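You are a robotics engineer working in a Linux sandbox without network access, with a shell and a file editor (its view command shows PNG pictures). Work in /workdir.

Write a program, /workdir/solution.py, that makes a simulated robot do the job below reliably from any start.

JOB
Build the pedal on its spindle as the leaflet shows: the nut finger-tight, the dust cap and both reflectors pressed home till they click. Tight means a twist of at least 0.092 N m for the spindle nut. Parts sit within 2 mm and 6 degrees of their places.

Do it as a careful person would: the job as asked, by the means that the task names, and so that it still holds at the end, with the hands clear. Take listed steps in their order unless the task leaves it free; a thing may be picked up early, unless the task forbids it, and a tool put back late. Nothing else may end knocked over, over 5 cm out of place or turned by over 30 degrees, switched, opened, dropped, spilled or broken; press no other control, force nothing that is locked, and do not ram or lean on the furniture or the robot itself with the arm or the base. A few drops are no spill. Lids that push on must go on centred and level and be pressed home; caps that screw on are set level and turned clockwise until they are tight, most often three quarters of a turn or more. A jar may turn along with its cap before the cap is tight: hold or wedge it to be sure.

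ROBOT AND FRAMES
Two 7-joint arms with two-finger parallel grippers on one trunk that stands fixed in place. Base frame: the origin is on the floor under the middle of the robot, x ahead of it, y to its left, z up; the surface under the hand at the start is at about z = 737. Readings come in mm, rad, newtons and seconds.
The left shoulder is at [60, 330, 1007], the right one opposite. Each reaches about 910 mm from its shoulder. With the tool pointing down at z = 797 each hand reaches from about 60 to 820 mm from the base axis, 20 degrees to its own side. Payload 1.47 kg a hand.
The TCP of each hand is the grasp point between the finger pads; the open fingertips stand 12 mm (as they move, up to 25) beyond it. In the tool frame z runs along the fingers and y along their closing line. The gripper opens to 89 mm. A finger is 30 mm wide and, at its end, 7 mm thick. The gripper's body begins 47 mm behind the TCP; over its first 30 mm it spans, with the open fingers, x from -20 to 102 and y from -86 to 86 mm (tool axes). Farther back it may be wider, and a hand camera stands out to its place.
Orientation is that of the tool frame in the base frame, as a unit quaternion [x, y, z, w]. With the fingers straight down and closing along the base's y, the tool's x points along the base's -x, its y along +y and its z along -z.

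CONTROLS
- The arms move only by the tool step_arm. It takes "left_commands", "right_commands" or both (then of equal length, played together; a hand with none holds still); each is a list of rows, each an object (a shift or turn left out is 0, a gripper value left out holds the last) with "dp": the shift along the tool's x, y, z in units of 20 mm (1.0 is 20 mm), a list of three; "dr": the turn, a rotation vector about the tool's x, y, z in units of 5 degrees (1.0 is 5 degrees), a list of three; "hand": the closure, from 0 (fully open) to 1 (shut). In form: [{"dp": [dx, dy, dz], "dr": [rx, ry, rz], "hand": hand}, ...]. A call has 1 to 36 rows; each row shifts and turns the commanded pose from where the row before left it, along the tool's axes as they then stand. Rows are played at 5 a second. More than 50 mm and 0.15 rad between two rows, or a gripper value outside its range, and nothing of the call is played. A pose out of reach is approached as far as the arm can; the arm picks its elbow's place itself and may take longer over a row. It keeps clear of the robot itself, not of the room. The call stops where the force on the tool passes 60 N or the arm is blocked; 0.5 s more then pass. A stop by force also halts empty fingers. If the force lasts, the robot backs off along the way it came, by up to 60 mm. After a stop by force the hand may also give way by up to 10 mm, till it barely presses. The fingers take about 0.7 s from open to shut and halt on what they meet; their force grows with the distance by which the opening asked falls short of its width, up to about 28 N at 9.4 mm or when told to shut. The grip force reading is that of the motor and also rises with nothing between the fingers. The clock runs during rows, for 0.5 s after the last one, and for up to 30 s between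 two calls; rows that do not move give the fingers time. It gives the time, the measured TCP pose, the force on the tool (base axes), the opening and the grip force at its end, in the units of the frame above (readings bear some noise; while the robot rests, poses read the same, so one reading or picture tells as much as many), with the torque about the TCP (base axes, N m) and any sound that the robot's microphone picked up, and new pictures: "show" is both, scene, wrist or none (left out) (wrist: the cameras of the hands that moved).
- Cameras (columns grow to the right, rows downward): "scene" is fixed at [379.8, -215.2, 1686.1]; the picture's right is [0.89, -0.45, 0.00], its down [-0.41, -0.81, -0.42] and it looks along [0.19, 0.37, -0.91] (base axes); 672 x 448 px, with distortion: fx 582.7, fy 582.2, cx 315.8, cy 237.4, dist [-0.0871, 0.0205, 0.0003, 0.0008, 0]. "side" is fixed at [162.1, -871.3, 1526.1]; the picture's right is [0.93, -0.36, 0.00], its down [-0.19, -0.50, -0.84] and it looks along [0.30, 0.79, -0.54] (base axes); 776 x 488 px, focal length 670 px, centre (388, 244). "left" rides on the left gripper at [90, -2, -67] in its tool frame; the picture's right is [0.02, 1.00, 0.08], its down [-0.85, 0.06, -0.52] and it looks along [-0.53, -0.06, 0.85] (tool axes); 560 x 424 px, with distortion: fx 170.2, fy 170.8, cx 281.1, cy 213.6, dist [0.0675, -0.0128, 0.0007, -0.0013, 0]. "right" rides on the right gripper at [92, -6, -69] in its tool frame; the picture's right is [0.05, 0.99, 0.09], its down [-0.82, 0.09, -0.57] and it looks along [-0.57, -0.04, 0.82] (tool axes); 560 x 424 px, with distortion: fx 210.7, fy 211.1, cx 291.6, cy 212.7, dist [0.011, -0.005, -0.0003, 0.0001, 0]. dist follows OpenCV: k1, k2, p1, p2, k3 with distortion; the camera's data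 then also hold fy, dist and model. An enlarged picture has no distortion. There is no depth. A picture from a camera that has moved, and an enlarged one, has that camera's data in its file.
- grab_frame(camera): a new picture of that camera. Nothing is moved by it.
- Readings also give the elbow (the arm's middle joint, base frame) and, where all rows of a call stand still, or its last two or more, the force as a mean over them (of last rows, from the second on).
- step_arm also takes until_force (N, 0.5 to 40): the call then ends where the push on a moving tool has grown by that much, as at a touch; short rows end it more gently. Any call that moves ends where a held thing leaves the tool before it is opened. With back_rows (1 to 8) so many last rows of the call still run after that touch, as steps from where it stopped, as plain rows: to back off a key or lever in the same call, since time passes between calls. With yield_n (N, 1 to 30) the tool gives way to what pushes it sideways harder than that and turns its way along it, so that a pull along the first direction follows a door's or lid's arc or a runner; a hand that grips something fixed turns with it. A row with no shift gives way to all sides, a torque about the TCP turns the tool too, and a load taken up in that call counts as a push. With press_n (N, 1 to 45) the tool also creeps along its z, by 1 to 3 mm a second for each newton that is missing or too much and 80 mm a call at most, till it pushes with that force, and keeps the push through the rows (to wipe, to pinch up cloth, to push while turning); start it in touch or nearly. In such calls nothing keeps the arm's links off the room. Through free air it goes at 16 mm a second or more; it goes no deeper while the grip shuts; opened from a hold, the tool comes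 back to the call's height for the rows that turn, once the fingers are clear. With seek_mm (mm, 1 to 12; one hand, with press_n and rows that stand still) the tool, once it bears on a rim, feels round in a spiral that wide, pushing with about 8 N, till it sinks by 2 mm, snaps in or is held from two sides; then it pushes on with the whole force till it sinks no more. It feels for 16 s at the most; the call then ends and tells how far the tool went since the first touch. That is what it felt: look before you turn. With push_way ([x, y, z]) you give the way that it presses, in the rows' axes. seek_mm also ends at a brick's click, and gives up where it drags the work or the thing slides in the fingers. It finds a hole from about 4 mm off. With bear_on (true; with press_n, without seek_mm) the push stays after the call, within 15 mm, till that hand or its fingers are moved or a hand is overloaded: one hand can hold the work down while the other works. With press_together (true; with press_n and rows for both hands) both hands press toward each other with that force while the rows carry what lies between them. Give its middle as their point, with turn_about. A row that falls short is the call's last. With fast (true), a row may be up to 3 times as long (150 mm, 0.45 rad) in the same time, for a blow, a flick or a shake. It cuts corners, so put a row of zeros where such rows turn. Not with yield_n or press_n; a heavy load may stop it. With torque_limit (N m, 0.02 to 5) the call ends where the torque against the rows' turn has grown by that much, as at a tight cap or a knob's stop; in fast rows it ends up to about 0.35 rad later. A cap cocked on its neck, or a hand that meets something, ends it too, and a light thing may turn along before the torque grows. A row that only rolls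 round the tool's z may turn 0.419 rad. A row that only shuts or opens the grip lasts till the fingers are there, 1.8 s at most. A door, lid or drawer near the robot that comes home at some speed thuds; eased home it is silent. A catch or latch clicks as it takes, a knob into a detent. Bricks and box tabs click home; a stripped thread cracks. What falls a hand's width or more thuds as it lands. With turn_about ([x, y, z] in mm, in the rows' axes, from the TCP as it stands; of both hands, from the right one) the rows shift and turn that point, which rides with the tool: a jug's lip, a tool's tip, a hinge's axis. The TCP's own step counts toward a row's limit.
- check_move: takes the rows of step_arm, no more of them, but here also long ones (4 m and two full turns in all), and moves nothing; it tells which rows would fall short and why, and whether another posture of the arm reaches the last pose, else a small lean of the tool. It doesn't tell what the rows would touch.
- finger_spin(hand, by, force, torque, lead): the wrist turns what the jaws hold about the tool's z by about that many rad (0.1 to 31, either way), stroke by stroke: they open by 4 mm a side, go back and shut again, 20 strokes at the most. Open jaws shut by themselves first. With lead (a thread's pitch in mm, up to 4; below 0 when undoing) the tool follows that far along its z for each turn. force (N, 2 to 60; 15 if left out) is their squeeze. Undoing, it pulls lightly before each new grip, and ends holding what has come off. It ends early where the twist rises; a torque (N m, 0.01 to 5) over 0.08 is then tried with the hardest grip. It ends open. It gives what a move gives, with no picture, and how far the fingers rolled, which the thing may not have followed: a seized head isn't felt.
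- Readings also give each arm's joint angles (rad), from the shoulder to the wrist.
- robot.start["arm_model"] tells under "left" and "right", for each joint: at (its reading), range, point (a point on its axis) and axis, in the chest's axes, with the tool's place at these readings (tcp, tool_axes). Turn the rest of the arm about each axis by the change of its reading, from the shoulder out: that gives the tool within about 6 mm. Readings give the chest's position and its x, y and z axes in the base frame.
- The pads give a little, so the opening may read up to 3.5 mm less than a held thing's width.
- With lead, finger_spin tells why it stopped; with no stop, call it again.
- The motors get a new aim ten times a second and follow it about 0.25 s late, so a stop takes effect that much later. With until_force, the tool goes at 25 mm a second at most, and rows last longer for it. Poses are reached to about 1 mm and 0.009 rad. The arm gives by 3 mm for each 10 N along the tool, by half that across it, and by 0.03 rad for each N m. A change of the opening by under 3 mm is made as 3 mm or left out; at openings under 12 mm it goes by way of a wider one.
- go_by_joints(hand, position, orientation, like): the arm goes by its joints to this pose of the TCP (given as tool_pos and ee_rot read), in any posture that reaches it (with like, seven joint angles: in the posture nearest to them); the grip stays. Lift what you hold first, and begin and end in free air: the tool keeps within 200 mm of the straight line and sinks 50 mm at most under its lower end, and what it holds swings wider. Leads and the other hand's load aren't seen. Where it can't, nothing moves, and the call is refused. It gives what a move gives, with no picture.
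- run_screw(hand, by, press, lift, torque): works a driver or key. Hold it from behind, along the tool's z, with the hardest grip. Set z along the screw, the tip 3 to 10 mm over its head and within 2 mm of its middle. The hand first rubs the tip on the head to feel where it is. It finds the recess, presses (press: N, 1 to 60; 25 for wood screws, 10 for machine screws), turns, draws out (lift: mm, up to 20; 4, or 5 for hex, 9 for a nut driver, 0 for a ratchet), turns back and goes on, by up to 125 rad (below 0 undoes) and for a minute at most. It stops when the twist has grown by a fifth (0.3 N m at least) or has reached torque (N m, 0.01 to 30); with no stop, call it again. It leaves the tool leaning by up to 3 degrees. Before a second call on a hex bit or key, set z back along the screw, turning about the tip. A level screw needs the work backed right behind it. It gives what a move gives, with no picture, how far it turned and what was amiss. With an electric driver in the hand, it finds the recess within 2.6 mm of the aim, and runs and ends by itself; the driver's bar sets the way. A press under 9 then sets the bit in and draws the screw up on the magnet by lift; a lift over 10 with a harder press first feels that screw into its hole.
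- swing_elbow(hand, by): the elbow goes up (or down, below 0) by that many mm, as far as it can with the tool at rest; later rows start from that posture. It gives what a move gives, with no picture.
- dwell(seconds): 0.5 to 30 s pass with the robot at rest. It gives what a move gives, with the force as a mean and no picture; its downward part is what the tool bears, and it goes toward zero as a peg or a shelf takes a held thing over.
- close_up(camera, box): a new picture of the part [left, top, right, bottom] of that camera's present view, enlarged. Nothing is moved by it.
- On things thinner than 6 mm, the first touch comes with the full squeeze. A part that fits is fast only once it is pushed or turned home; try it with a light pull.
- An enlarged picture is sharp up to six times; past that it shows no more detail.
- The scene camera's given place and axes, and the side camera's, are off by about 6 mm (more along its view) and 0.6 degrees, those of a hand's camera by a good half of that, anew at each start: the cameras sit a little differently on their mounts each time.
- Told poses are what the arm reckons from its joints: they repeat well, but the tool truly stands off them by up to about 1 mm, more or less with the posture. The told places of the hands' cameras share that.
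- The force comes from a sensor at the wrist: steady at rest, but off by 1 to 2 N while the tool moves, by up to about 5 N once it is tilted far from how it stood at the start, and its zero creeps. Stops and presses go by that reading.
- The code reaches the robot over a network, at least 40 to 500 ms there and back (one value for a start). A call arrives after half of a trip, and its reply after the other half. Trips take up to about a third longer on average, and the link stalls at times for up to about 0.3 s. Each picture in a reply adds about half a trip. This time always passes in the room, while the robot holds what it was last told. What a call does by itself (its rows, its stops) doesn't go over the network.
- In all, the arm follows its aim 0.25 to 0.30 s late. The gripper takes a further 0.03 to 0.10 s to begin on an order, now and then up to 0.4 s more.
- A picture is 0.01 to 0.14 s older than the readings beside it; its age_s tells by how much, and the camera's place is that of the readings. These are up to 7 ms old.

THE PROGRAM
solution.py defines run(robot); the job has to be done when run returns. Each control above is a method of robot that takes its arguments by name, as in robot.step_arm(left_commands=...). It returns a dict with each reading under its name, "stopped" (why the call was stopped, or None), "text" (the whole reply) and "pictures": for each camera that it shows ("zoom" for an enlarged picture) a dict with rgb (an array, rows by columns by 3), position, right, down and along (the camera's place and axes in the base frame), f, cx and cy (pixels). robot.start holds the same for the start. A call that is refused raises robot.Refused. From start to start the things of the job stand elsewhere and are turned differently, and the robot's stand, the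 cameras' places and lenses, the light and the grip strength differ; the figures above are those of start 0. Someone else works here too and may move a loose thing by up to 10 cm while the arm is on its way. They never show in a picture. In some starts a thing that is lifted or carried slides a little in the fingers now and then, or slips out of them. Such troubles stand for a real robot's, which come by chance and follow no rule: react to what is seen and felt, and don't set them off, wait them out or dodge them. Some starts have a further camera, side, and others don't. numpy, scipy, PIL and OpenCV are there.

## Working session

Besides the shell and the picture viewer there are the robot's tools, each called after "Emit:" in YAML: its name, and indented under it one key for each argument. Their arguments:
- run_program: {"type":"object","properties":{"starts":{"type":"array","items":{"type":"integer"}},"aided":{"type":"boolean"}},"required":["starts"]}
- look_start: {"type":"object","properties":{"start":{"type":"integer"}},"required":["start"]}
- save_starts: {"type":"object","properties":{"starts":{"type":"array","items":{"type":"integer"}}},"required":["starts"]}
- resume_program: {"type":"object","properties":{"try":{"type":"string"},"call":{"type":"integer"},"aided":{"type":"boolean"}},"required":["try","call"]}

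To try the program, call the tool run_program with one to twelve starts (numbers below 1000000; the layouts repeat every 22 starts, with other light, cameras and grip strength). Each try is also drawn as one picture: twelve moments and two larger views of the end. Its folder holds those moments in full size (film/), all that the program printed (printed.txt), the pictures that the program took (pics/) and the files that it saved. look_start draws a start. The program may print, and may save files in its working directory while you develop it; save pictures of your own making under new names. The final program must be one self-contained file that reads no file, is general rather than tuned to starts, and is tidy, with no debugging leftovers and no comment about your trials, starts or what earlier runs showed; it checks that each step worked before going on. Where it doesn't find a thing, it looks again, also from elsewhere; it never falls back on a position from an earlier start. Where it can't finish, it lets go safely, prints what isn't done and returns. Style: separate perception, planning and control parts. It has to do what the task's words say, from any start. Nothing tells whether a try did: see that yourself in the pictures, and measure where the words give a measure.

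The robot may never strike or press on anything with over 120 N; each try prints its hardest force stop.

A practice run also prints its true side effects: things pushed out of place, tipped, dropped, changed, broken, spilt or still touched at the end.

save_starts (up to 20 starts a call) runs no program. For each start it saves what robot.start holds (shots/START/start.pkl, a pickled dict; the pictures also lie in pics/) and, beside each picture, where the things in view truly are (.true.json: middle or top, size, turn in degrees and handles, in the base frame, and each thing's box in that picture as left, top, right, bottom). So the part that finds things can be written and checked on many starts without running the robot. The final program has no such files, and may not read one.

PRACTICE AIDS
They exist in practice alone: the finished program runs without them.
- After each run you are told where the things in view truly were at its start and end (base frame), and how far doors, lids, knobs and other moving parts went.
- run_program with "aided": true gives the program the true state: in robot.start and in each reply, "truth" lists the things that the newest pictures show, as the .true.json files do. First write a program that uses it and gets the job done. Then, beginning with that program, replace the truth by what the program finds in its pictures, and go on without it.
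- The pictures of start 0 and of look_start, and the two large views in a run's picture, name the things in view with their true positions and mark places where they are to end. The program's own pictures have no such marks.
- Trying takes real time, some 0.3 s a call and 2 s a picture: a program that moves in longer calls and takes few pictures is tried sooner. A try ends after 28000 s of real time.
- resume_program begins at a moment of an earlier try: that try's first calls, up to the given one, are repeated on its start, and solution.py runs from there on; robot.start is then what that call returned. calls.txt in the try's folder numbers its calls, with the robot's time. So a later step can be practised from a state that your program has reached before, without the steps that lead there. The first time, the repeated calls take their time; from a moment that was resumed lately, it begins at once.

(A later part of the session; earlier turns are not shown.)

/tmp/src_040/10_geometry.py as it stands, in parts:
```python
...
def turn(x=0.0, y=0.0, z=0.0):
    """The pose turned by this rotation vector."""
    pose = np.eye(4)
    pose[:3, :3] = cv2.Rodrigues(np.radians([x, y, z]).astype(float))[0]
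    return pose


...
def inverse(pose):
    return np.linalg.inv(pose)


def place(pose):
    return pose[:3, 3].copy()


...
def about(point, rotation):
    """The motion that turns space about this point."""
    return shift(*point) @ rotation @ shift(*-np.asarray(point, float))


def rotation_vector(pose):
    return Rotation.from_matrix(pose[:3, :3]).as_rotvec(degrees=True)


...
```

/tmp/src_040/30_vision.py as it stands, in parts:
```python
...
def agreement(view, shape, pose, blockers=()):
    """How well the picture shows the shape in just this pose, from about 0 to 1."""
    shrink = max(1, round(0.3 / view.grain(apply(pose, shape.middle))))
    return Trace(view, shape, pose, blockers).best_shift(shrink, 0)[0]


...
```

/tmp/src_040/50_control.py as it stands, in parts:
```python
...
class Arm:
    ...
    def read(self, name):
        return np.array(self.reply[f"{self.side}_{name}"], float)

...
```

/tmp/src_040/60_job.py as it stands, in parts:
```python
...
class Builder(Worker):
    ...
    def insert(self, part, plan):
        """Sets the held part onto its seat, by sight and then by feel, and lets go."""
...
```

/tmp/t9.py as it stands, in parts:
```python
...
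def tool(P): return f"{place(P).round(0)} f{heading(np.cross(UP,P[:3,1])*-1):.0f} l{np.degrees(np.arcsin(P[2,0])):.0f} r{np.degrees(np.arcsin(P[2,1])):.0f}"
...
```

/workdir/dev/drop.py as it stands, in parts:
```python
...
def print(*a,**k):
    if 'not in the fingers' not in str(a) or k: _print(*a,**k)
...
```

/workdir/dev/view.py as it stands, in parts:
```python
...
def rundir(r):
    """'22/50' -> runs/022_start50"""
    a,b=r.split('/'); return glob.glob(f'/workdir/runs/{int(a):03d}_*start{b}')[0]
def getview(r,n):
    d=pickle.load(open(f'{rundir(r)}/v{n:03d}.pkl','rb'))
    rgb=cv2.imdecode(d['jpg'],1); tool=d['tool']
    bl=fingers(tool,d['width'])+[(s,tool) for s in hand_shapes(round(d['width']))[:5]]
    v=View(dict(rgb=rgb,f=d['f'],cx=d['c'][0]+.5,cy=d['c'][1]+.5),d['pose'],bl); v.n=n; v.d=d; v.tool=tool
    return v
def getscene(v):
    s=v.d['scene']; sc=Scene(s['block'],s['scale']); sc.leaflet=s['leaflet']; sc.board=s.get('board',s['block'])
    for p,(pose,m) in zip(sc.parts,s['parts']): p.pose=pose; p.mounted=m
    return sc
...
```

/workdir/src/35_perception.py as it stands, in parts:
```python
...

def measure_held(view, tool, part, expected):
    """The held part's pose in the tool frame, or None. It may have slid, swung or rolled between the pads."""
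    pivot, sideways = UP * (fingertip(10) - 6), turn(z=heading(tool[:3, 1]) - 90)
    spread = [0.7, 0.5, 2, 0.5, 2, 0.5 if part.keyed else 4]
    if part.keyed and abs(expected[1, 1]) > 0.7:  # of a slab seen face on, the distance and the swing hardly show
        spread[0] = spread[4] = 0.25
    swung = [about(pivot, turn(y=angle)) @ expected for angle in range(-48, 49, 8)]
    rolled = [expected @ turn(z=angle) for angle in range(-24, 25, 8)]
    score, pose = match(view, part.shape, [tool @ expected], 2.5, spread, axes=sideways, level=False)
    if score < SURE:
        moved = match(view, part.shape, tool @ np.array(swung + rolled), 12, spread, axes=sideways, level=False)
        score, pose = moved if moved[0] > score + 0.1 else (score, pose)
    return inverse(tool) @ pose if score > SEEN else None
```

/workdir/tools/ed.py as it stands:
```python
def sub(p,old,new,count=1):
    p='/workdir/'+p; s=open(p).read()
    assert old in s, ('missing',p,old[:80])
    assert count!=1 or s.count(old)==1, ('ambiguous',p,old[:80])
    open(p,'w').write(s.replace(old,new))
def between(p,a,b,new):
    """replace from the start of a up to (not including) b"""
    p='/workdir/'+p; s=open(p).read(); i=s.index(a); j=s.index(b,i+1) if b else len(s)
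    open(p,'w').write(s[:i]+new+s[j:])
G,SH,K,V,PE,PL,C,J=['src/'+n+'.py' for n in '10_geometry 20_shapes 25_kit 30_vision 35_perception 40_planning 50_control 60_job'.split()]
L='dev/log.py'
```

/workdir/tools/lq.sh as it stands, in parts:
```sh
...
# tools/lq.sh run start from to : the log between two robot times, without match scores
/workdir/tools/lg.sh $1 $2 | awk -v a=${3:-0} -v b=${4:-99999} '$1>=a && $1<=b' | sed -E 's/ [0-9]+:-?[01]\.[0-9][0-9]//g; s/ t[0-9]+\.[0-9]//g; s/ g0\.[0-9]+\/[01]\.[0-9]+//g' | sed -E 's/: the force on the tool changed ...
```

```bash
cd /workdir && cat > /tmp/e.py <<'EOF'
import sys; sys.path.insert(0,'/workdir/tools')
from ed import *
sub(PE,'''def measure_held(view, tool, part, expected):''','''def blur_all_but_orange(view):
    """Rids the view of edges that could be taken for a reflector's short ends. Bright wood is a little orange, too."""
    redness = cv2.GaussianBlur(np.log(view.rgb + 8) @ np.float32([1, -1, 0]), (0, 0), 1)
    orange = redness > np.median(redness) + 0.1 + view.rgb[..., 0] / 1000
    sharp = np.minimum(5 * cv2.GaussianBlur(np.float32(orange), (0, 0), 3.5), 1)[..., None]
    view.rgb, view.fields = sharp * view.rgb + (1 - sharp) * cv2.GaussianBlur(view.rgb, (0, 0), 12), {}


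def measure_held(view, tool, part, expected):''')
sub(PE,'''    swung = [about(pivot, turn(y=angle))''','''    if part.paint == "orange":
        blur_all_but_orange(view)
    swung = [about(pivot, turn(y=angle))''')
EOF
python3 /tmp/e.py; cat > dev/heldcheck.py <<'EOF'
exec(open('/workdir/dev/view.py').read().split("if __name__")[0])
import re
from multiprocessing import Pool
def job(r):
    out=[]; e=None; s=''
    for l in open(rundir(r)+'/log.txt'):
        if 'work_free' in l: e=None
        if '] held' in l:
            n=int(re.findall(r'v(\d+):',l)[-1]); v=getview(r,n); name,frame=v.d['held']
            if 'refl' not in name: continue
            sc=getscene(v); part=[p for p in sc.parts if p.name==name][0]
            if e is None: e=e0=inverse(frame); s+=f'\n{r} v{n} '
            h=measure_held(v,v.tool,part,e)
            if h is None: s+='| None'; continue
            e=h; d=place(h)-place(e0)
            s+=f'| {agreement(v,part.shape,v.tool@h):.2f} {d[0]:4.1f} {d[1]:4.1f} {d[2]:4.1f} r{rotation_vector(h@inverse(e0))[1]:4.1f} '
    return s.strip()[:200+200*('97' in r or '110' in r)*3]
if __name__=='__main__':
    with Pool(2) as p:
        for o in p.imap(job,sys.argv[1:]): print(o,flush=True)
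EOF
timeout 560 python3 dev/heldcheck.py 39/119 40/97 40/126 40/128 38/127 40/138 38/122 38/124 38/111 40/114 38/110 40/134 40/135 40/137 40/139 40/140 40/143 40/145 38/125 38/129
```

```text
39/119 v86 | 0.84 -0.0  0.0 -0.8 r-1.1 | 0.81  0.5  0.1 -1.4 r-1.2 
39/119 v96 | 0.83  0.2 -0.3 -0.9 r-1.2 | 0.76  0.5 -0.4 -1.0 r-1.0
40/97 v97 | 0.84 -0.6 -0.3  0.1 r-1.2 | 0.83 -0.4  0.1 -0.0 r-1.0 
40/97 v107 | 0.84 -0.4  0.1 -1.6 r-1.4 | 0.84 -0.3  0.1 -1.6 r-1.4 | 0.82 -0.4  0.1 -1.6 r-1.5 | 0.81 -0.5 -0.0 -1.5 r-1.5 | 0.81 -0.6 -0.1 -1.4 r-1.5 | 0.84 -0.5  0.0 -1.5 r-1.6 | 0.83 -0.4 -0.1 -1.9 r-1.9 | 0.79 -0.4  0.2 -1.8 r-1.7 | 0.74 -0.6 -0.1 -1.5 r-0.6 | 0.81 -1.0  0.0 -1.2 r-1.6 | 0.81 -1.1 -0.1 -1.3 r-1.8 | 0.81 -1.1 -0.1 -1.3 r-1.9 | 0.81 -1.2  0.1 -1.6 r-2.3 
40/97 v132 | 0.72  0.4 -0.3 -0.1 r-1.3 
40/97 v137 | 0.84  0.5  0.1 -0.6 r-0.9 | 0.82  0.8  0.1 -0.8 r-1.0
40/126 v93 | 0.81  0.0  0.0 -0.3 r-0.4 | 0.74  0.7 -0.2 -1.4 r-0.6 
40/126 v103 | 0.88  0.1 -0.3 -0.8 r-1.2 | 0.90  0.4 -0.2 -1.1 r-1.3
40/128 v93 | 0.76  1.1 -0.1  0.3 r-0.3 | 0.79  1.3  0.0  0.3 r-0.2 
40/128 v103 | 0.91  0.1  0.5  0.0 r-0.4 | 0.83  0.2  0.4  0.1 r-0.2
38/127 v128 | 0.72 -0.2  0.4 -0.7 r-0.6 | 0.75 -0.3  0.4 -0.2 r-0.1 
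38/127 v138 | 0.88 -0.1 -0.1 -0.8 r-0.2 | 0.79  0.1 -0.3 -1.1 r-0.3
40/138 v96 | 0.73 -0.3 -0.5 -0.3 r-0.5 | 0.75  0.1 -0.8 -0.3 r-0.3 
40/138 v106 | 0.78 -0.3  0.3 -0.2 r-0.9 | 0.76  0.1  0.4 -0.4 r-0.7
38/122 v98 | 0.90 -0.3 -0.0 -0.1 r-0.4 | 0.88  0.0 -0.2 -0.2 r-0.3 
38/122 v108 | 0.82  0.4  0.1  0.0 r 0.3 | 0.76  0.3 -0.2  0.5 r 0.8
38/124 v91 | 0.86  0.0 -0.2 -0.6 r-0.4 | 0.83 -0.0 -0.9 -0.3 r 0.0 
38/124 v105 | 0.80 -0.2 -0.8 -0.1 r 0.0 | 0.84 -0.3 -0.6  0.4 r 0.6
38/111 v102 | 0.84  0.1  0.1 -0.9 r-0.5 | 0.79  0.3  0.3 -1.1 r-0.5 
38/111 v116 | 0.86 -0.2 -0.2 -2.2 r-1.0 | 0.87  0.7  0.0 -3.6 r-1.4
40/114 v86 | 0.83 -1.4 -0.1 -1.2 r-0.6 | 0.87 -1.2 -0.0 -1.1 r-0.0 
40/114 v96 | 0.89 -0.9 -0.1 -0.7 r-1.0 | 0.89 -0.6 -0.3 -0.9 r-1.0
38/110 v100 | 0.88  0.9 -0.8  1.1 r 4.5 
38/110 v133 | 0.82 -1.0 -0.0 -0.7 r-0.0 | 0.85 -0.5 -0.1  0.1 r-0.1 
38/110 v143 | 0.82 -1.0  1.0 -1.1 r-0.9 | 0.85 -1.0  0.6 -0.9 r-0.6
40/134 v86 | 0.80  0.6 -0.1 -0.4 r-0.6 | 0.74  0.7 -0.3 -0.3 r-0.4 
40/134 v96 | 0.86 -0.4 -0.3 -1.1 r-0.3 | 0.83  0.1 -0.1 -1.3 r-0.2
40/135 v92 | 0.86  0.3 -0.0 -0.0 r-0.8 | 0.87  0.7  0.3 -0.4 r-0.9 
40/135 v106 | 0.78  0.2  0.2  0.1 r-0.1 | 0.81  0.3  0.2 -0.0 r-0.2
40/137 v94 | 0.83  0.5 -0.0 -0.8 r-0.9 | 0.79  0.8 -0.2 -1.1 r-0.9 
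40/137 v104 | 0.84  0.5 -0.4 -0.2 r-0.7 | 0.83  0.8 -0.4 -0.6 r-0.9
40/139 v92 | 0.88 -0.3 -0.1 -0.5 r-1.2 | 0.83  0.0  0.1 -0.7 r-1.1 
40/139 v106 | 0.85  0.1  0.1 -0.9 r-1.5 | 0.86  0.3  0.4 -1.1 r-1.6
40/140 v95 | 0.85  0.0 -0.2 -1.0 r-0.4 | 0.87  0.1 -0.4 -1.0 r-0.3 
40/140 v109 | 0.90  0.2 -0.0 -0.6 r-0.8 | 0.90  0.2 -0.1 -0.6 r-0.8
40/143 v120 | 0.89 -0.2 -0.0 -1.1 r-0.7 | 0.78 -0.3  0.5 -0.8 r-0.5 
40/143 v134 | 0.91 -0.2  0.0 -0.1 r-0.2 | 0.89 -0.1 -0.2 -0.2 r-0.2
40/145 v94 | 0.86 -0.5 -0.1  0.2 r-0.8 | 0.85 -0.2 -0.3  0.2 r-0.4 
40/145 v104 | 0.90 -0.6 -0.2  0.2 r-0.2 | 0.87 -0.4 -0.2  0.3 r 0.1
38/125 v91 | 0.86 -0.7 -0.1 -0.8 r 0.1 | 0.71 -0.8 -0.3 -0.3 r 0.8 
38/125 v101 | 0.89 -0.2 -0.2  0.3 r 0.2 | 0.78 -0.3 -0.3  0.5 r 0.4
38/129 v92 | 0.86 -0.6 -0.5 -0.1 r-0.7 | 0.79 -0.7 -0.6  0.2 r-0.5 
38/129 v102 | 0.83 -0.3  0.1  0.2 r-1.2 | 0.56 -0.0  0.3  0.2 r-0.9
```

```bash
cd /workdir && wc -l src/*.py && cat src/00_head.py
```

```text
    22 src/00_head.py
   104 src/10_geometry.py
   255 src/20_shapes.py
   205 src/25_kit.py
   180 src/30_vision.py
   403 src/35_perception.py
   334 src/40_planning.py
   209 src/50_control.py
   472 src/60_job.py
  2184 total
"""Builds a bicycle pedal on its spindle with a two-armed robot.

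Parts of this file, each using only those before it:
  geometry    poses and small helpers
  shapes      measured models of the kit and of the gripper
  perception  finds and measures things in the pictures of the hand cameras
  planning    chooses hands, grips and free spots, within reach and clear of other things
  control     moves one arm: free motion, gripping, pushing by feel
  job         the leaflet's steps, each checked and repeated where needed

Units are mm, degrees and newtons. A pose is a 4 x 4 matrix in the base frame.
"""
import functools
import itertools
import re
from dataclasses import dataclass, replace

import cv2
import numpy as np
from scipy import ndimage
from scipy.spatial.transform import Rotation
```

```bash
cd /workdir && cat src/60_job.py
```

```text
# ---------------------------------------------------------------------------------------------
# The job: moving about and looking
# ---------------------------------------------------------------------------------------------

TABLE = 737.0  # its rough height, till the cameras have measured it
OVERVIEWS = [(600, 60), (600, -120), (560, 260), (560, -260), (480, 0), (690, 150), (690, -150)]
NUT_TORQUE, NUT_LEAD = 0.13, 1.25  # N m, well over the 0.092 asked for; mm a turn


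class Worker:
    """The two arms with their cameras. One works at a time while the other is parked."""

    def __init__(self, robot):
        self.arms = {side: Arm(robot, side) for side in ("left", "right")}
        self.cameras = {side: Camera(robot, side, arm.pose) for side, arm in self.arms.items()}
        self.arm = self.arms["right"]
        self.scene = self.planner = None
        self.lookouts = itertools.cycle(OVERVIEWS)
        self.part = self.grip = self.source = None  # what the working hand holds, how, and where it took it

    @property
    def load(self):
        return [apply(inverse(self.grip.frame), self.part.shape.points)] if self.part else []

    @property
    def room(self):
        return Room(self.scene, self.part)

    def check_hold(self):
        if self.part and self.arm.width < self.grip.width - min(3.5, self.grip.width / 2):
            part, self.part = self.part, None
            part.pose = None
            raise Setback(f"the {part.name} is not in the fingers")

    def travel(self, pose):
        """Takes the working hand to a pose, over whatever is in the way."""
        arm = self.arm
        for attempt, tolerance in enumerate((1.2, 1.5, 1.5, 2.5)):
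            corners = [pose] if self.scene is None else route(
                self.room, arm.shoulder, arm.pose, pose, arm.width, self.load, arm.twist)
            poses = self.way_through(corners) + [pose] * 3
            for leg in np.array_split(poses, len(poses) // 9 + 1):
                if len(poses) > 7:
                    self.mind_elbow()
                start = arm.pose
                going = arm.play(leg)
                self.check_hold()
                if not going:
                    arm.move(start, 25)
                    self.ease(afresh=attempt == 1)
                    break
            if arm.reached(pose, tolerance):
                return
        raise Setback(f"the {arm.side} hand did not get where it was sent")

    def mind_elbow(self):
        """Keeps the elbow up. The tool may waver as it swings, so that waits for free air."""
        arm = self.arm
        if arm.elbow_astray and (
                self.scene is None or self.room.lift(arm.shoulder, arm.pose[None], arm.width, TRAVEL, self.load) < 2):
            arm.raise_elbow()

    def ease(self, afresh=False):
        """Brings the working arm back into an easy posture if it has left it."""
        arm = self.arm
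        if arm.wound or afresh:
            arm.move(shift(z=max(TABLE + 300 - arm.pose[2, 3], 0)) @ arm.pose, 25)
            any(arm.unwind(placed(parking(arm.shoulder), arm.shoulder * [1, aside, 1] + [ahead, 0, 75]))
                for ahead, aside in ((440, 0.4), (360, 0.7), (500, 0.1)))
        self.mind_elbow()

    def park(self):
        self.ease()
        self.travel(parking(self.arm.shoulder))
        self.arm.grip(13)

    def way_through(self, corners):
        arm, poses = self.arm, []
        for start, end in zip([arm.pose, *corners], corners):
            poses += sweep(arm.shoulder, start, end, 0.0 if poses else arm.twist)
        return poses[1:]

    def use(self, side):
        """Makes this the working hand."""
        if side != self.arm.side:
            self.park()
            self.arm = self.arms[side]
        self.ease()
        camera = self.cameras[side]
        for x, y in ((560, 280), (600, 120), (660, 300)):
            if camera.calibrated:
                break
            self.travel(overview(x, np.copysign(y, self.arm.shoulder[1]), TABLE))
            self.arm.grip(24)
            sightings = camera.sight_fingers(self.arm.width, (0, 1))
            self.arm.grip(89)
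            camera.calibrate(sightings + [s for k in (0, 1) for s in camera.sight_fingers(self.arm.width, (k,))])

    def look(self, points):
        arm, camera = self.arm, self.cameras[self.arm.side]
        picture, arm.pose = camera.shoot(apply(inverse(arm.pose), points))
        blockers = fingers(arm.pose, arm.width) + [(shape, arm.pose) for shape in hand_shapes(round(arm.width))[:5]]
        return View(picture, arm.pose @ camera.mount, blockers)

    def look_twice(self, tool, points):
        """Two views of the points from above this pose of the tool."""
        arm, views = self.arm, []
        pair = viewpoints(self.room, arm.shoulder, tool, arm.width, self.load)
        for pose in sorted(pair, key=lambda pose: length(place(pose) - place(arm.pose))):
            self.travel(pose)
            views.append(self.look(points))
            if self.part:
                views[-1].blockers.append((self.part.shape, arm.pose @ inverse(self.grip.frame)))
        return views

    def look_at_fixture(self, tool):
        scene = self.scene
        shown = [(scene.block_shape, scene.block)] + [(part.shape, part.pose) for part in scene.parts if part.mounted]
        views = self.look_twice(tool, around(np.vstack([apply(pose, shape.points) for shape, pose in shown]), 7))
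        if not measure_fixture(views, scene):
            self.planner.avoid(self.arm.side, tool)
            self.find_board(600, scene.block[1, 3])
            raise Setback("the spindle did not show where it was")
        return views

    def hover(self, x, y):
        """Takes a camera high above this place."""
        y = np.clip(y, -300, 300)
        beyond = y * np.sign(self.arm.shoulder[1]) < -130
        self.use(("left" if y > 0 else "right") if beyond and not self.part else self.arm.side)
        self.travel(overview(x, y, TABLE))
        if not self.part and self.arm.width < 85:
            self.arm.grip(89)

    def map_table(self, low, high, height, cell):
        corners = [(x, y, height) for x in (low[0], high[0]) for y in (low[1], high[1])]
        return Overhead(self.look(corners), low, high, height, cell)

    def survey(self):
        """Finds the spindle's block, and from two views of it the height of the table and the kit's size."""
        self.use("left")
        for x, y in OVERVIEWS:
            self.hover(x, y)
            overhead = self.map_table((x - 220, y - 400), (x + 300, y + 300), TABLE + 38, 3)
            for point in block_spots(overhead):
                first = sight_block(self.look(around([point, point + 50 * UP], 95)), point - 26 * UP)
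                if first is None:
                    continue
                self.travel(overview(x, y - np.copysign(220, y or -self.arm.shoulder[1]), TABLE))
                second = sight_block(self.look(around([point, point + 50 * UP], 95)), place(first[1]))
                if second is not None:
                    block, scale = size_block([first, second])
                    self.scene = Scene(board_side(overhead.view, block, scale), scale)
                    self.planner = Planner(self.scene, {side: arm.shoulder for side, arm in self.arms.items()})
                    return
        raise Setback("the spindle was not found")

    def find_board(self, x, y):
        """Looks from above this place whether the board has moved."""
        self.hover(x, y)
        track_board(self.look(around(apply(self.scene.board, self.scene.board_shape.points), 50)), self.scene)

    def search(self, wanted):
        """Looks for all parts whose places are not known, from one place after another till the wanted one is found."""
        scene, middle = self.scene, self.scene.board[1, 3]
        lost = {part: (FOUND, None) for part in scene.parts if part.pose is None}
        for x, y in itertools.islice(self.lookouts, len(OVERVIEWS)):
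            self.find_board(x, middle + y)
            if scene.leaflet is None:
                behind = apply(scene.board, [(230, -220, 0), (230, 220, 0)])
                scene.leaflet = find_leaflet(self.look(around(behind, 90)), scene)
            overheads = [self.map_table((near, right), (near + 320, right + 430), scene.table + 15, 0.8)
                         for near in (320, 610) for right in (middle - 410, middle - 20)]
            for part in sorted(lost, key=lambda part: -part.shape.radius):
                lost[part] = best_of([lost[part], *self.follow_up(part, leads(overheads, scene, part))])
                if lost[part][0] > SURE:
                    _, part.pose = lost.pop(part)
            if not any(part is wanted or part.tall for part in lost):
                return
        for part, (_, pose) in lost.items():
            part.pose = pose
        if wanted.pose is None:
            raise Setback(f"the {wanted.name} was not found")

    def follow_up(self, part, points):
        """Yields how well, and in what pose, the part shows at each of these points, till that is plain."""
        for point in points:
            score, pose = recognise(self.look(around(point, 1.3 * part.shape.radius + 10)), self.scene, part, point)
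            yield score, pose
            if score > PLAIN:
                return


# ---------------------------------------------------------------------------------------------
# The job: building the pedal
# ---------------------------------------------------------------------------------------------

class Builder(Worker):
    def adopt(self, plan):
        if plan is None:
            raise Setback("no hand can get at it")
        self.use(plan.side)
        return plan

    def settle_on_grip(self, part):
        """The grip by which to take a loose part, after measuring the part from where the hand will come."""
        sighted, change = None, 0.5
        for _ in range(8):
            plan = self.planner.transfer(part, self.arm.side, change=change)
            if plan is None:
                break
            self.use(plan.side)
            arm, tool = self.arm, part.pose @ plan.grip.frame
            if sighted and sighted[0] is arm and length(rotation_vector(inverse(sighted[1]) @ tool)) < 35:
                return plan.grip
            corners = [shift(z=110) @ tool, tool, shift(z=110) @ tool, shift(z=20) @ plan.end, plan.end]
            if not arm.can_play(self.way_through(corners)):
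                self.planner.avoid(arm.side, plan.end if arm.can_play(self.way_through(corners[:3])) else tool)
                continue
            arm.grip(plan.grip.opening)
            if not measure_loose(self.look_twice(tool, around(part.middle, part.shape.radius + 16)), self.scene, part):
                self.planner.avoid(arm.side, tool)
                break
            sighted, change = (arm, tool), 5 * change
        part.pose = None
        raise Setback("it could not be taken from where it was last seen")

    def pick(self, part):
        """Grips a loose part and lifts it off its place."""
        grip = self.settle_on_grip(part)
        arm, tool = self.arm, part.pose @ grip.frame
        arm.grip(grip.opening)
        self.travel(tool @ shift(z=-STANDOFF))
        self.planner.avoid(arm.side, tool)
        zero = arm.force
        arm.approach(tool)
        arm.grip(0)
        if abs(arm.width - grip.width + 0.5) > 2.5 or not arm.work_free(place(part.pose), zero):
            arm.move(tool)
            self.let_go(grip)
            raise Setback("it did not come away in the fingers")
        self.part, self.grip, self.source = part, grip, tool
        self.check_hold()

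    def let_go(self, grip):
        self.arm.grip(grip.opening)
        if self.part:
            self.part.pose, self.part = self.arm.pose @ inverse(grip.frame), None
        self.arm.retreat(self.arm.pose @ shift(z=-STANDOFF))

    def look_at_held(self):
        """Measures how the part sits in the fingers."""
        part, expected = self.part, inverse(self.grip.frame)
        view = self.look(around(apply(self.arm.pose @ expected, part.shape.points), 14))
        held = measure_held(view, self.arm.pose, part, expected)
        if held is not None:
            self.grip = replace(self.grip, frame=inverse(held))
            if tilt(self.grip.frame @ expected) > 7:
                raise Setback("it has turned in the fingers")

    def put_down(self, tool):
        """Lowers the held part till it touches, at about this pose of the tool, and lets go."""
        part = self.part
        self.travel(shift(z=20) @ tool)
        self.arm.press(30, 2, 1.8)
        self.check_hold()
        self.let_go(self.grip)
        part.pose = part.squared(part.pose, 12)

    def set_aside(self, plan):
        """Puts the held part down where it can be gripped anew."""
        rest = plan.end @ inverse(self.grip.frame)
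        self.travel(shift(z=30) @ plan.end)
        self.look_at_held()
        self.put_down(rest @ self.grip.frame)

    def above_seat(self, plan, height):
        """The tool's pose that holds the part this high above where it meets its seat."""
        return aim(self.scene, self.part, inverse(self.grip.frame), plan.end, self.part.seat.mouth + height)

    def touch_down(self, plan, offset, force):
        """Lowers the held part a little way onto its seat. Returns how high above its home it then is."""
        top = self.part.seat.mouth + 2.5
        self.arm.move(shift(*offset) @ self.above_seat(plan, 2.5))
        return top - self.arm.press(min(9, top + 1 - plan.height), force, 1.8)

    def slide_on(self, plan, offset, inward):
        """Feels the held part onto its seat, from this far off the middle. Returns whether it has caught."""
        arm, seat = self.arm, self.part.seat
        rim = seat.mouth
        if seat.shallow:  # a touch off centre tells just how high the rim is
            rim = self.touch_down(plan, 3 * arm.pose[:3, 1], 2)
            arm.move(shift(z=4) @ arm.pose)
        height = self.touch_down(plan, offset, 5) + seat.mouth - rim
        if seat.threaded:
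            return height < seat.caught and self.start_thread()
        for _ in range(3):
            if self.part.keyed and height > seat.mouth - 5:  # the slot's lips are lower than its back
                arm.move(shift(*1.1 * inward) @ arm.pose)
                height -= arm.press(6, 4, 1.8)
        if plan.height < height < max(seat.mouth - 1.5, seat.caught):
            height -= arm.press(height - plan.height + 1, 8, 4)
        return height < seat.caught

    def insert(self, part, plan):
        """Sets the held part onto its seat, by sight and then by feel, and lets go."""
        scene, arm = self.scene, self.arm
        self.look_at_fixture(self.above_seat(plan, 0))
        self.look_at_held()
        inward = -np.sign(part.seat.home[0, 3]) * scene.home(part)[:3, 0]
        unsure = np.cross(UP, inward if part.keyed else arm.pose[:3, 1])
        for aside, outward in ((0, 0), (0, 1.4), (0.8, 1.4), (-0.8, 1.4), (0, 3)):
            self.travel(self.above_seat(plan, 7))
            self.look_at_held()
            caught = self.slide_on(plan, aside * unsure - outward * inward, inward)
            self.check_hold()
            if caught:
                self.let_go(self.grip)
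                part.mounted, part.locked = True, part.seat.clicks and arm.clicked
                return
            arm.move(self.above_seat(plan, 7))
        self.planner.avoid(arm.side, plan.end)
        self.grip = replace(self.grip, misses=self.grip.misses + 1)
        raise Setback("it did not go on")

    def start_thread(self):
        """Turns the held nut on the spindle's tip till a light pull no longer lifts it. Returns whether it holds."""
        arm, axis = self.arm, place(self.scene.block)
        for _ in range(3):
            arm.play([shift(z=-2.5) @ about(axis, turn(z=-angle)) @ arm.pose for angle in range(0, 31, 5)])
            arm.move(arm.measured)
            if arm.is_held_down():
                return True
        return False

    def push(self, part, plan):
        """Presses a mounted part down with the ends of the fingers."""
        arm, seat = self.arm, part.seat
        proud = apply(part.pose, part.shape.points)[:, 2].max() - apply(self.scene.home(part), part.shape.high)[2]
        tool = shift(z=proud) @ plan.end
        clear = shift(z=max(seat.mouth - proud, 10)) @ tool
        arm.grip(seat.opening)
        self.travel(clear)
        self.planner.avoid(arm.side, plan.end)
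        arm.approach(tool)
        if seat.clicks:
            arm.press(PUSH_GAP + proud + 6, seat.force, 3.5, to_click=True)
            stuck = not arm.clicked
        else:
            part.resistance = min(part.resistance, arm.work_down(proud, seat.force, place(self.scene.block)))
            stuck = part.resistance == seat.force and arm.pose[2, 3] > plan.end[2, 3] + 2
        if stuck:
            arm.press_hardest()
        arm.grip(arm.width + 8)
        part.locked |= arm.clicked
        arm.retreat(shift(z=clear[2, 3] - arm.pose[2, 3]) @ arm.pose)

    def tighten(self, nut, plan):
        """Runs the nut down its thread till the twist is reached."""
        arm = self.arm
        tool = shift(z=max(height_above_home(self.scene, nut), 0)) @ plan.end
        arm.grip(plan.grip.opening)
        self.travel(shift(z=15) @ tool)
        arm.approach(tool)
        for _ in range(5):
            nut.locked = arm.spin(31, NUT_TORQUE, NUT_LEAD)
            if nut.locked or arm.width < plan.grip.width or arm.pose[2, 3] < plan.end[2, 3] - 1:
                break
        arm.grip(plan.grip.opening)
        arm.retreat(shift(z=20) @ arm.pose)

    def drive_home(self, part):
        """Pushes or screws a mounted part down till it is seen at home, and has clicked or is tight."""
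        scene, threaded = self.scene, part.seat.threaded
        choose, act = (self.planner.tighten, self.tighten) if threaded else (self.planner.push, self.push)
        self.planner.failures.clear()
        seen_by, unseen = None, 0
        for _ in range(7):
            plan = self.adopt(choose(part, self.arm.side))
            if seen_by is self.arm:  # the two arms' frames differ, so each goes by its own camera
                act(part, plan)
            self.arm.grip(70)
            views = self.look_at_fixture(plan.end)
            if part is scene.body or measure_mounted(views, scene, part):
                seen_by, unseen = self.arm, 0
                if abs(height_above_home(scene, part)) < 1.3 and (part.locked or not (threaded or part.seat.clicks)):
                    part.seated = True
                    return
                continue
            seen_by, unseen = None, unseen + 1
            self.planner.avoid(self.arm.side, plan.end)
            if unseen == 3:
                part.pose, part.mounted = None, False
                raise Setback("it did not stay on")
        raise Setback("it did not go home")

    def square_body(self):
        """Turns the body on the spindle till its wings lie along the board, as in the leaflet."""
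        scene, body = self.scene, self.scene.body
        for _ in range(4):
            if abs(body_skew(scene)) < 2.5:
                return
            plan = self.adopt(self.planner.swivel(body, self.arm.side, -body_skew(scene)))
            frame = inverse(body.pose) @ plan.end
            self.arm.grip(plan.grip.opening)
            self.look_at_fixture(plan.end)
            self.travel(body.pose @ frame @ shift(z=-40))
            self.arm.approach(body.pose @ frame)
            self.arm.grip(plan.grip.width - 4)
            self.arm.move(about(place(body.pose), turn(z=-body_skew(scene))) @ self.arm.pose, 5)
            self.let_go(plan.grip)
            self.planner.avoid(self.arm.side, plan.end)
            self.look_at_fixture(plan.end)
        raise Setback("the body did not stay square to the board")

    def fit(self, part):
        """One step of the leaflet, taken up again wherever it went wrong."""
        self.planner.failures.clear()
        setbacks = []
        for _ in range(14):
            try:
                if part.pose is None:
                    self.search(part)
                if not part.mounted:
                    if not self.part:
                        self.pick(part)
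                    plan = self.planner.transfer(part, self.arm.side, replace(self.grip, cost=0))
                    if plan is None:
                        self.put_down(self.source)
                        continue
                    if plan.height is None:
                        self.set_aside(plan)
                        continue
                    self.insert(part, plan)
                if not part.seated:
                    self.drive_home(part)
                if self.scene.body.mounted:
                    self.square_body()
                return
            except Setback as setback:
                print(f"{part.name}: {setback}")
                setbacks.append(str(setback))
                if setbacks[-5:] == setbacks[-1:] * 5:
                    break
        raise Setback(f"the {part.name} could not be fitted")

    def withdraw(self):
        """Puts back what is still held, and takes the hand clear."""
        for _ in range(3):
            try:
                if self.part:
                    self.put_down(self.source)
                return self.park()
            except Setback as setback:
                print(f"withdrawing: {setback}")

    def build(self):
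        undone = [part.name for part in kit(1.0)]
        try:
            self.survey()
            for part in self.scene.parts:
                self.fit(part)
                print(f"{undone.pop(0)}: fitted")
        except Setback as setback:
            print(f"Stopped, as {setback}. Not done: {', '.join(undone)}.")
        self.withdraw()


def run(robot):
    Builder(robot).build()
```

```bash
cd /workdir && cat src/50_control.py
```

```text
# ---------------------------------------------------------------------------------------------
# Control
# ---------------------------------------------------------------------------------------------

EASY_JOINTS = [0, -0.3, 0, 1.5, 0, 1.5, 0]  # rad: elbow up, wrist bent down


class Setback(Exception):
    """A step went wrong in a way that another attempt may mend."""


def rows_through(start, poses):
    """The rows of step_arm that lead through these poses."""
    steps = [inverse(a) @ b for a, b in zip([start, *poses], poses)]
    return [{"dp": (place(step) / 20).tolist(), "dr": (rotation_vector(step) / 5).tolist()} for step in steps]


def straight(start, end, step):
    """Poses that lead straight to the end, at most step mm and a few degrees apart."""
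    offset, rotation = place(end) - place(start), rotation_vector(inverse(start) @ end)
    count = int(max(length(offset) / step, length(rotation) / min(step, 8))) + 1
    return [shift(*offset * t) @ start @ turn(*rotation * t) for t in np.arange(1, count + 1) / count]


class Arm:
    """One arm with its gripper. Its pose is the one that the tool was last told to take."""

    def __init__(self, robot, side):
        self.robot, self.side, self.reply = robot, side, robot.start
        model = robot.start["arm_model"][side]
        self.shoulder = np.add(robot.start["chest position"], model["point"][0])
        self.sense = -np.sign(np.dot(model["axis"][6], model["tool_axes"][2]))
        self.pose, self.clicked = self.measured, False

    def read(self, name):
        return np.array(self.reply[f"{self.side}_{name}"], float)

    @property
    def measured(self):
        return shift(*self.read("tool_pos")) @ turn(*Rotation.from_quat(self.read("ee_rot")).as_rotvec(degrees=True))

    @property
    def force(self):
        return self.read("wrist_force")

    @property
    def width(self):
        return float(self.read("gripper_width"))

    @property
    def joints(self):
        return np.degrees(self.read("joint angles"))

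    @property
    def twist(self):
        return self.sense * self.joints[6]

    @property
    def wound(self):
        """Whether the shoulder, the upper arm or the forearm has rolled so far that it hampers the hand."""
        return (abs(self.joints[[0, 2, 4]]) > [135, 135, 115]).any()

    def call(self, control, **arguments):
        try:
            self.reply = control(**arguments)
        except self.robot.Refused as refusal:
            raise Setback(f"a move was refused ({refusal})") from refusal
        self.clicked |= bool(re.search(r"heard:.*(click|snap)", self.reply["text"]))

    def play(self, poses, **options):
        """Goes through the poses, one in each row. Returns whether nothing stopped it."""
        for first in range(0, len(poses), 36):
            batch = poses[first:first + 36]
            self.call(self.robot.step_arm, **{f"{self.side}_commands": rows_through(self.pose, batch)}, **options)
            if self.reply["stopped"] or re.search("out of reach|leant on", self.reply["text"]):
                self.pose = self.measured
                return False
            self.pose = batch[-1]
        return True

    def can_play(self, poses):
        poses = poses[::-(len(poses) // 36 + 1)][::-1]
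        return "fall short" not in self.robot.check_move(**{f"{self.side}_commands": rows_through(self.pose, poses)})["text"]

    def move(self, pose, step=8.0, **options):
        return self.play(straight(self.pose, pose, step), **options)

    def retreat(self, pose):
        """Moves the empty hand away, even if the robot takes that for losing its hold and stops."""
        any(self.move(pose) for _ in range(3))

    @property
    def elbow_astray(self):
        """Whether the elbow should be swung back over the line from shoulder to wrist.

        With a straight wrist that may wind the arm, so then it is done only to keep off the wall.
        """
        wrist = posture(self.shoulder, self.pose)[0]
        stray = dot(self.read("elbow") - self.shoulder, unit(np.cross(UP, wrist - self.shoulder)))
        return abs(stray) > 55 and (self.joints[5] > 35 or self.read("elbow")[1] > LANE[1] + 15)

    def raise_elbow(self):
        self.call(self.robot.swing_elbow, hand=self.side, by=150)
        self.pose = self.measured

    def unwind(self, pose):
        """Goes to this pose by the joints, into an easy posture. Returns whether there was a way."""
        try:
            self.call(self.robot.go_by_joints, hand=self.side, position=place(pose).tolist(),
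                      orientation=Rotation.from_matrix(pose[:3, :3]).as_quat().tolist(), like=EASY_JOINTS)
        except Setback:
            return False
        self.pose = self.measured
        return True

    def reached(self, pose, tolerance):
        """Whether the freely moving tool is at this pose. If not, later moves start from where it is."""
        error = inverse(pose) @ self.measured
        if length(place(error)) < tolerance and length(rotation_vector(error)) < tolerance / 1.5:
            return True
        self.pose = self.measured
        return False

    def approach(self, pose):
        """Moves slowly to the pose, or to a touch just short of it. From an earlier touch it backs off."""
        start = self.pose
        if not self.move(pose, 4, until_force=5) and length(place(pose) - place(self.pose)) > 3.5:
            self.move(start)
            raise Setback("the hand met something on its way in")

    def grip(self, width):
        closure = float(np.clip(1 - width / 89, 0, 1))
        self.call(self.robot.step_arm, **{f"{self.side}_commands": [{"hand": closure}, {}, {}]})

    def press(self, depth, force, step, to_click=False, sway=np.eye(4)):
        """Goes down in steps, by this depth or till it pushes this hard, and eases off. Returns how far it sank.

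        The arm is springy and pushes sideways too, so each step gives way to the sideways load.
        Sway is a motion made to and fro with the steps, which frees a part that sticks.
        """
        start, zero, load, sunk = self.pose, self.force, np.zeros(3), 0.0
        self.clicked = False
        while load[2] < force and sunk < depth - 0.5 and not (to_click and self.clicked):
            down = min(step, max(depth - sunk + load[2], 1.8), max(force - load[2], 1.8))
            going = self.move(shift(*np.clip(0.25 * load[:2], -2, 2), -down) @ sway @ self.pose)
            load, sunk, sway = self.force - zero, start[2, 3] - self.measured[2, 3], inverse(sway)
            skid = length(self.measured[:2, 3] - start[:2, 3])
            if not going or skid > 4 or self.measured[2, 3] - self.pose[2, 3] > 60:
                break
        self.move(placed(start, place(self.measured)))
        return sunk

    def work_down(self, depth, limit, axis):
        """Presses a tight ring this far down its shaft. Returns the least force that moved it.

        A ring leaps when it gives, so the force is raised only while it sticks. Upright fingers
        twist it to and fro about the axis; leaning ones press on its near and its far side in turn.
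        """
        start, opening, leaning = self.pose, self.width, tilt(self.pose) < 160
        way = leaning * unit(start[:3, 2] * [1, 1, 0])
        force, least, sunk, stalls = 14, limit, 0.0, 0
        for offset in [0] + [-3.5, 2] * 9:
            twist = 12 if offset and not leaning and sunk < depth - 2.5 else 0
            self.retreat(shift(*offset * way - sunk * UP) @ start)
            gain = self.press(PUSH_GAP + depth - sunk + 6, force, 3.5, sway=about(axis, turn(z=twist))) - PUSH_GAP
            if not -1 < self.width - opening < 4:  # the load has forced the fingers onto the shaft or round the ring
                break
            self.retreat(shift(z=PUSH_GAP) @ self.pose)
            sunk, stalls = sunk + gain, stalls + 1 if gain < 0.6 and force == limit else 0
            least = min(least, force) if gain > 2.5 else least
            if stalls == 2 or force == limit and sunk > depth - 2:
                break
            force = limit if sunk > depth - 2.5 else min(force + 8 * (gain < 2.5), limit)
        return least

    def press_hardest(self):
        """Pushes down with all the force that the arm allows, and eases off."""
        start = self.pose
        self.play([start] * 20, press_n=45, yield_n=2, push_way=(-UP @ start[:3, :3]).tolist())
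        self.pose = placed(start, place(self.measured))

    def work_free(self, pivot, zero):
        """Lifts what is held off its place, rocking it about the pivot under a light pull if it sticks."""
        start, rise, angle = self.pose, 4.5, 0.0
        for _ in range(30):
            if not self.move(shift(z=rise) @ about(pivot, turn(*start[:3, 0] * angle)) @ start):
                return False
            pull, risen = zero[2] - self.force[2], apply(self.measured @ inverse(start), pivot)[2] - pivot[2]
            if risen > 8:
                return True
            rise += np.clip((4.3 - pull) / 1.2, -2, 4)
            angle = np.copysign(min(abs(angle) + 2.5, 11), -angle) if pull > 2.2 else 0.0
        return False

    def is_held_down(self):
        """Whether what the fingers hold resists a light pull."""
        start, zero = self.pose, self.force
        self.move(shift(z=3) @ start)
        held = zero[2] - self.force[2] > 1.8 and self.measured[2, 3] < start[2, 3] + 1
        self.move(start)
        return held

    def spin(self, angle, torque, lead):
        """Screws on what is between the fingers. Returns whether the twist rose to this torque."""
        self.call(self.robot.finger_spin, hand=self.side, by=angle, force=15, torque=torque, lead=lead)
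        self.pose = self.measured
        return "rose to the torque" in self.reply["text"]
```

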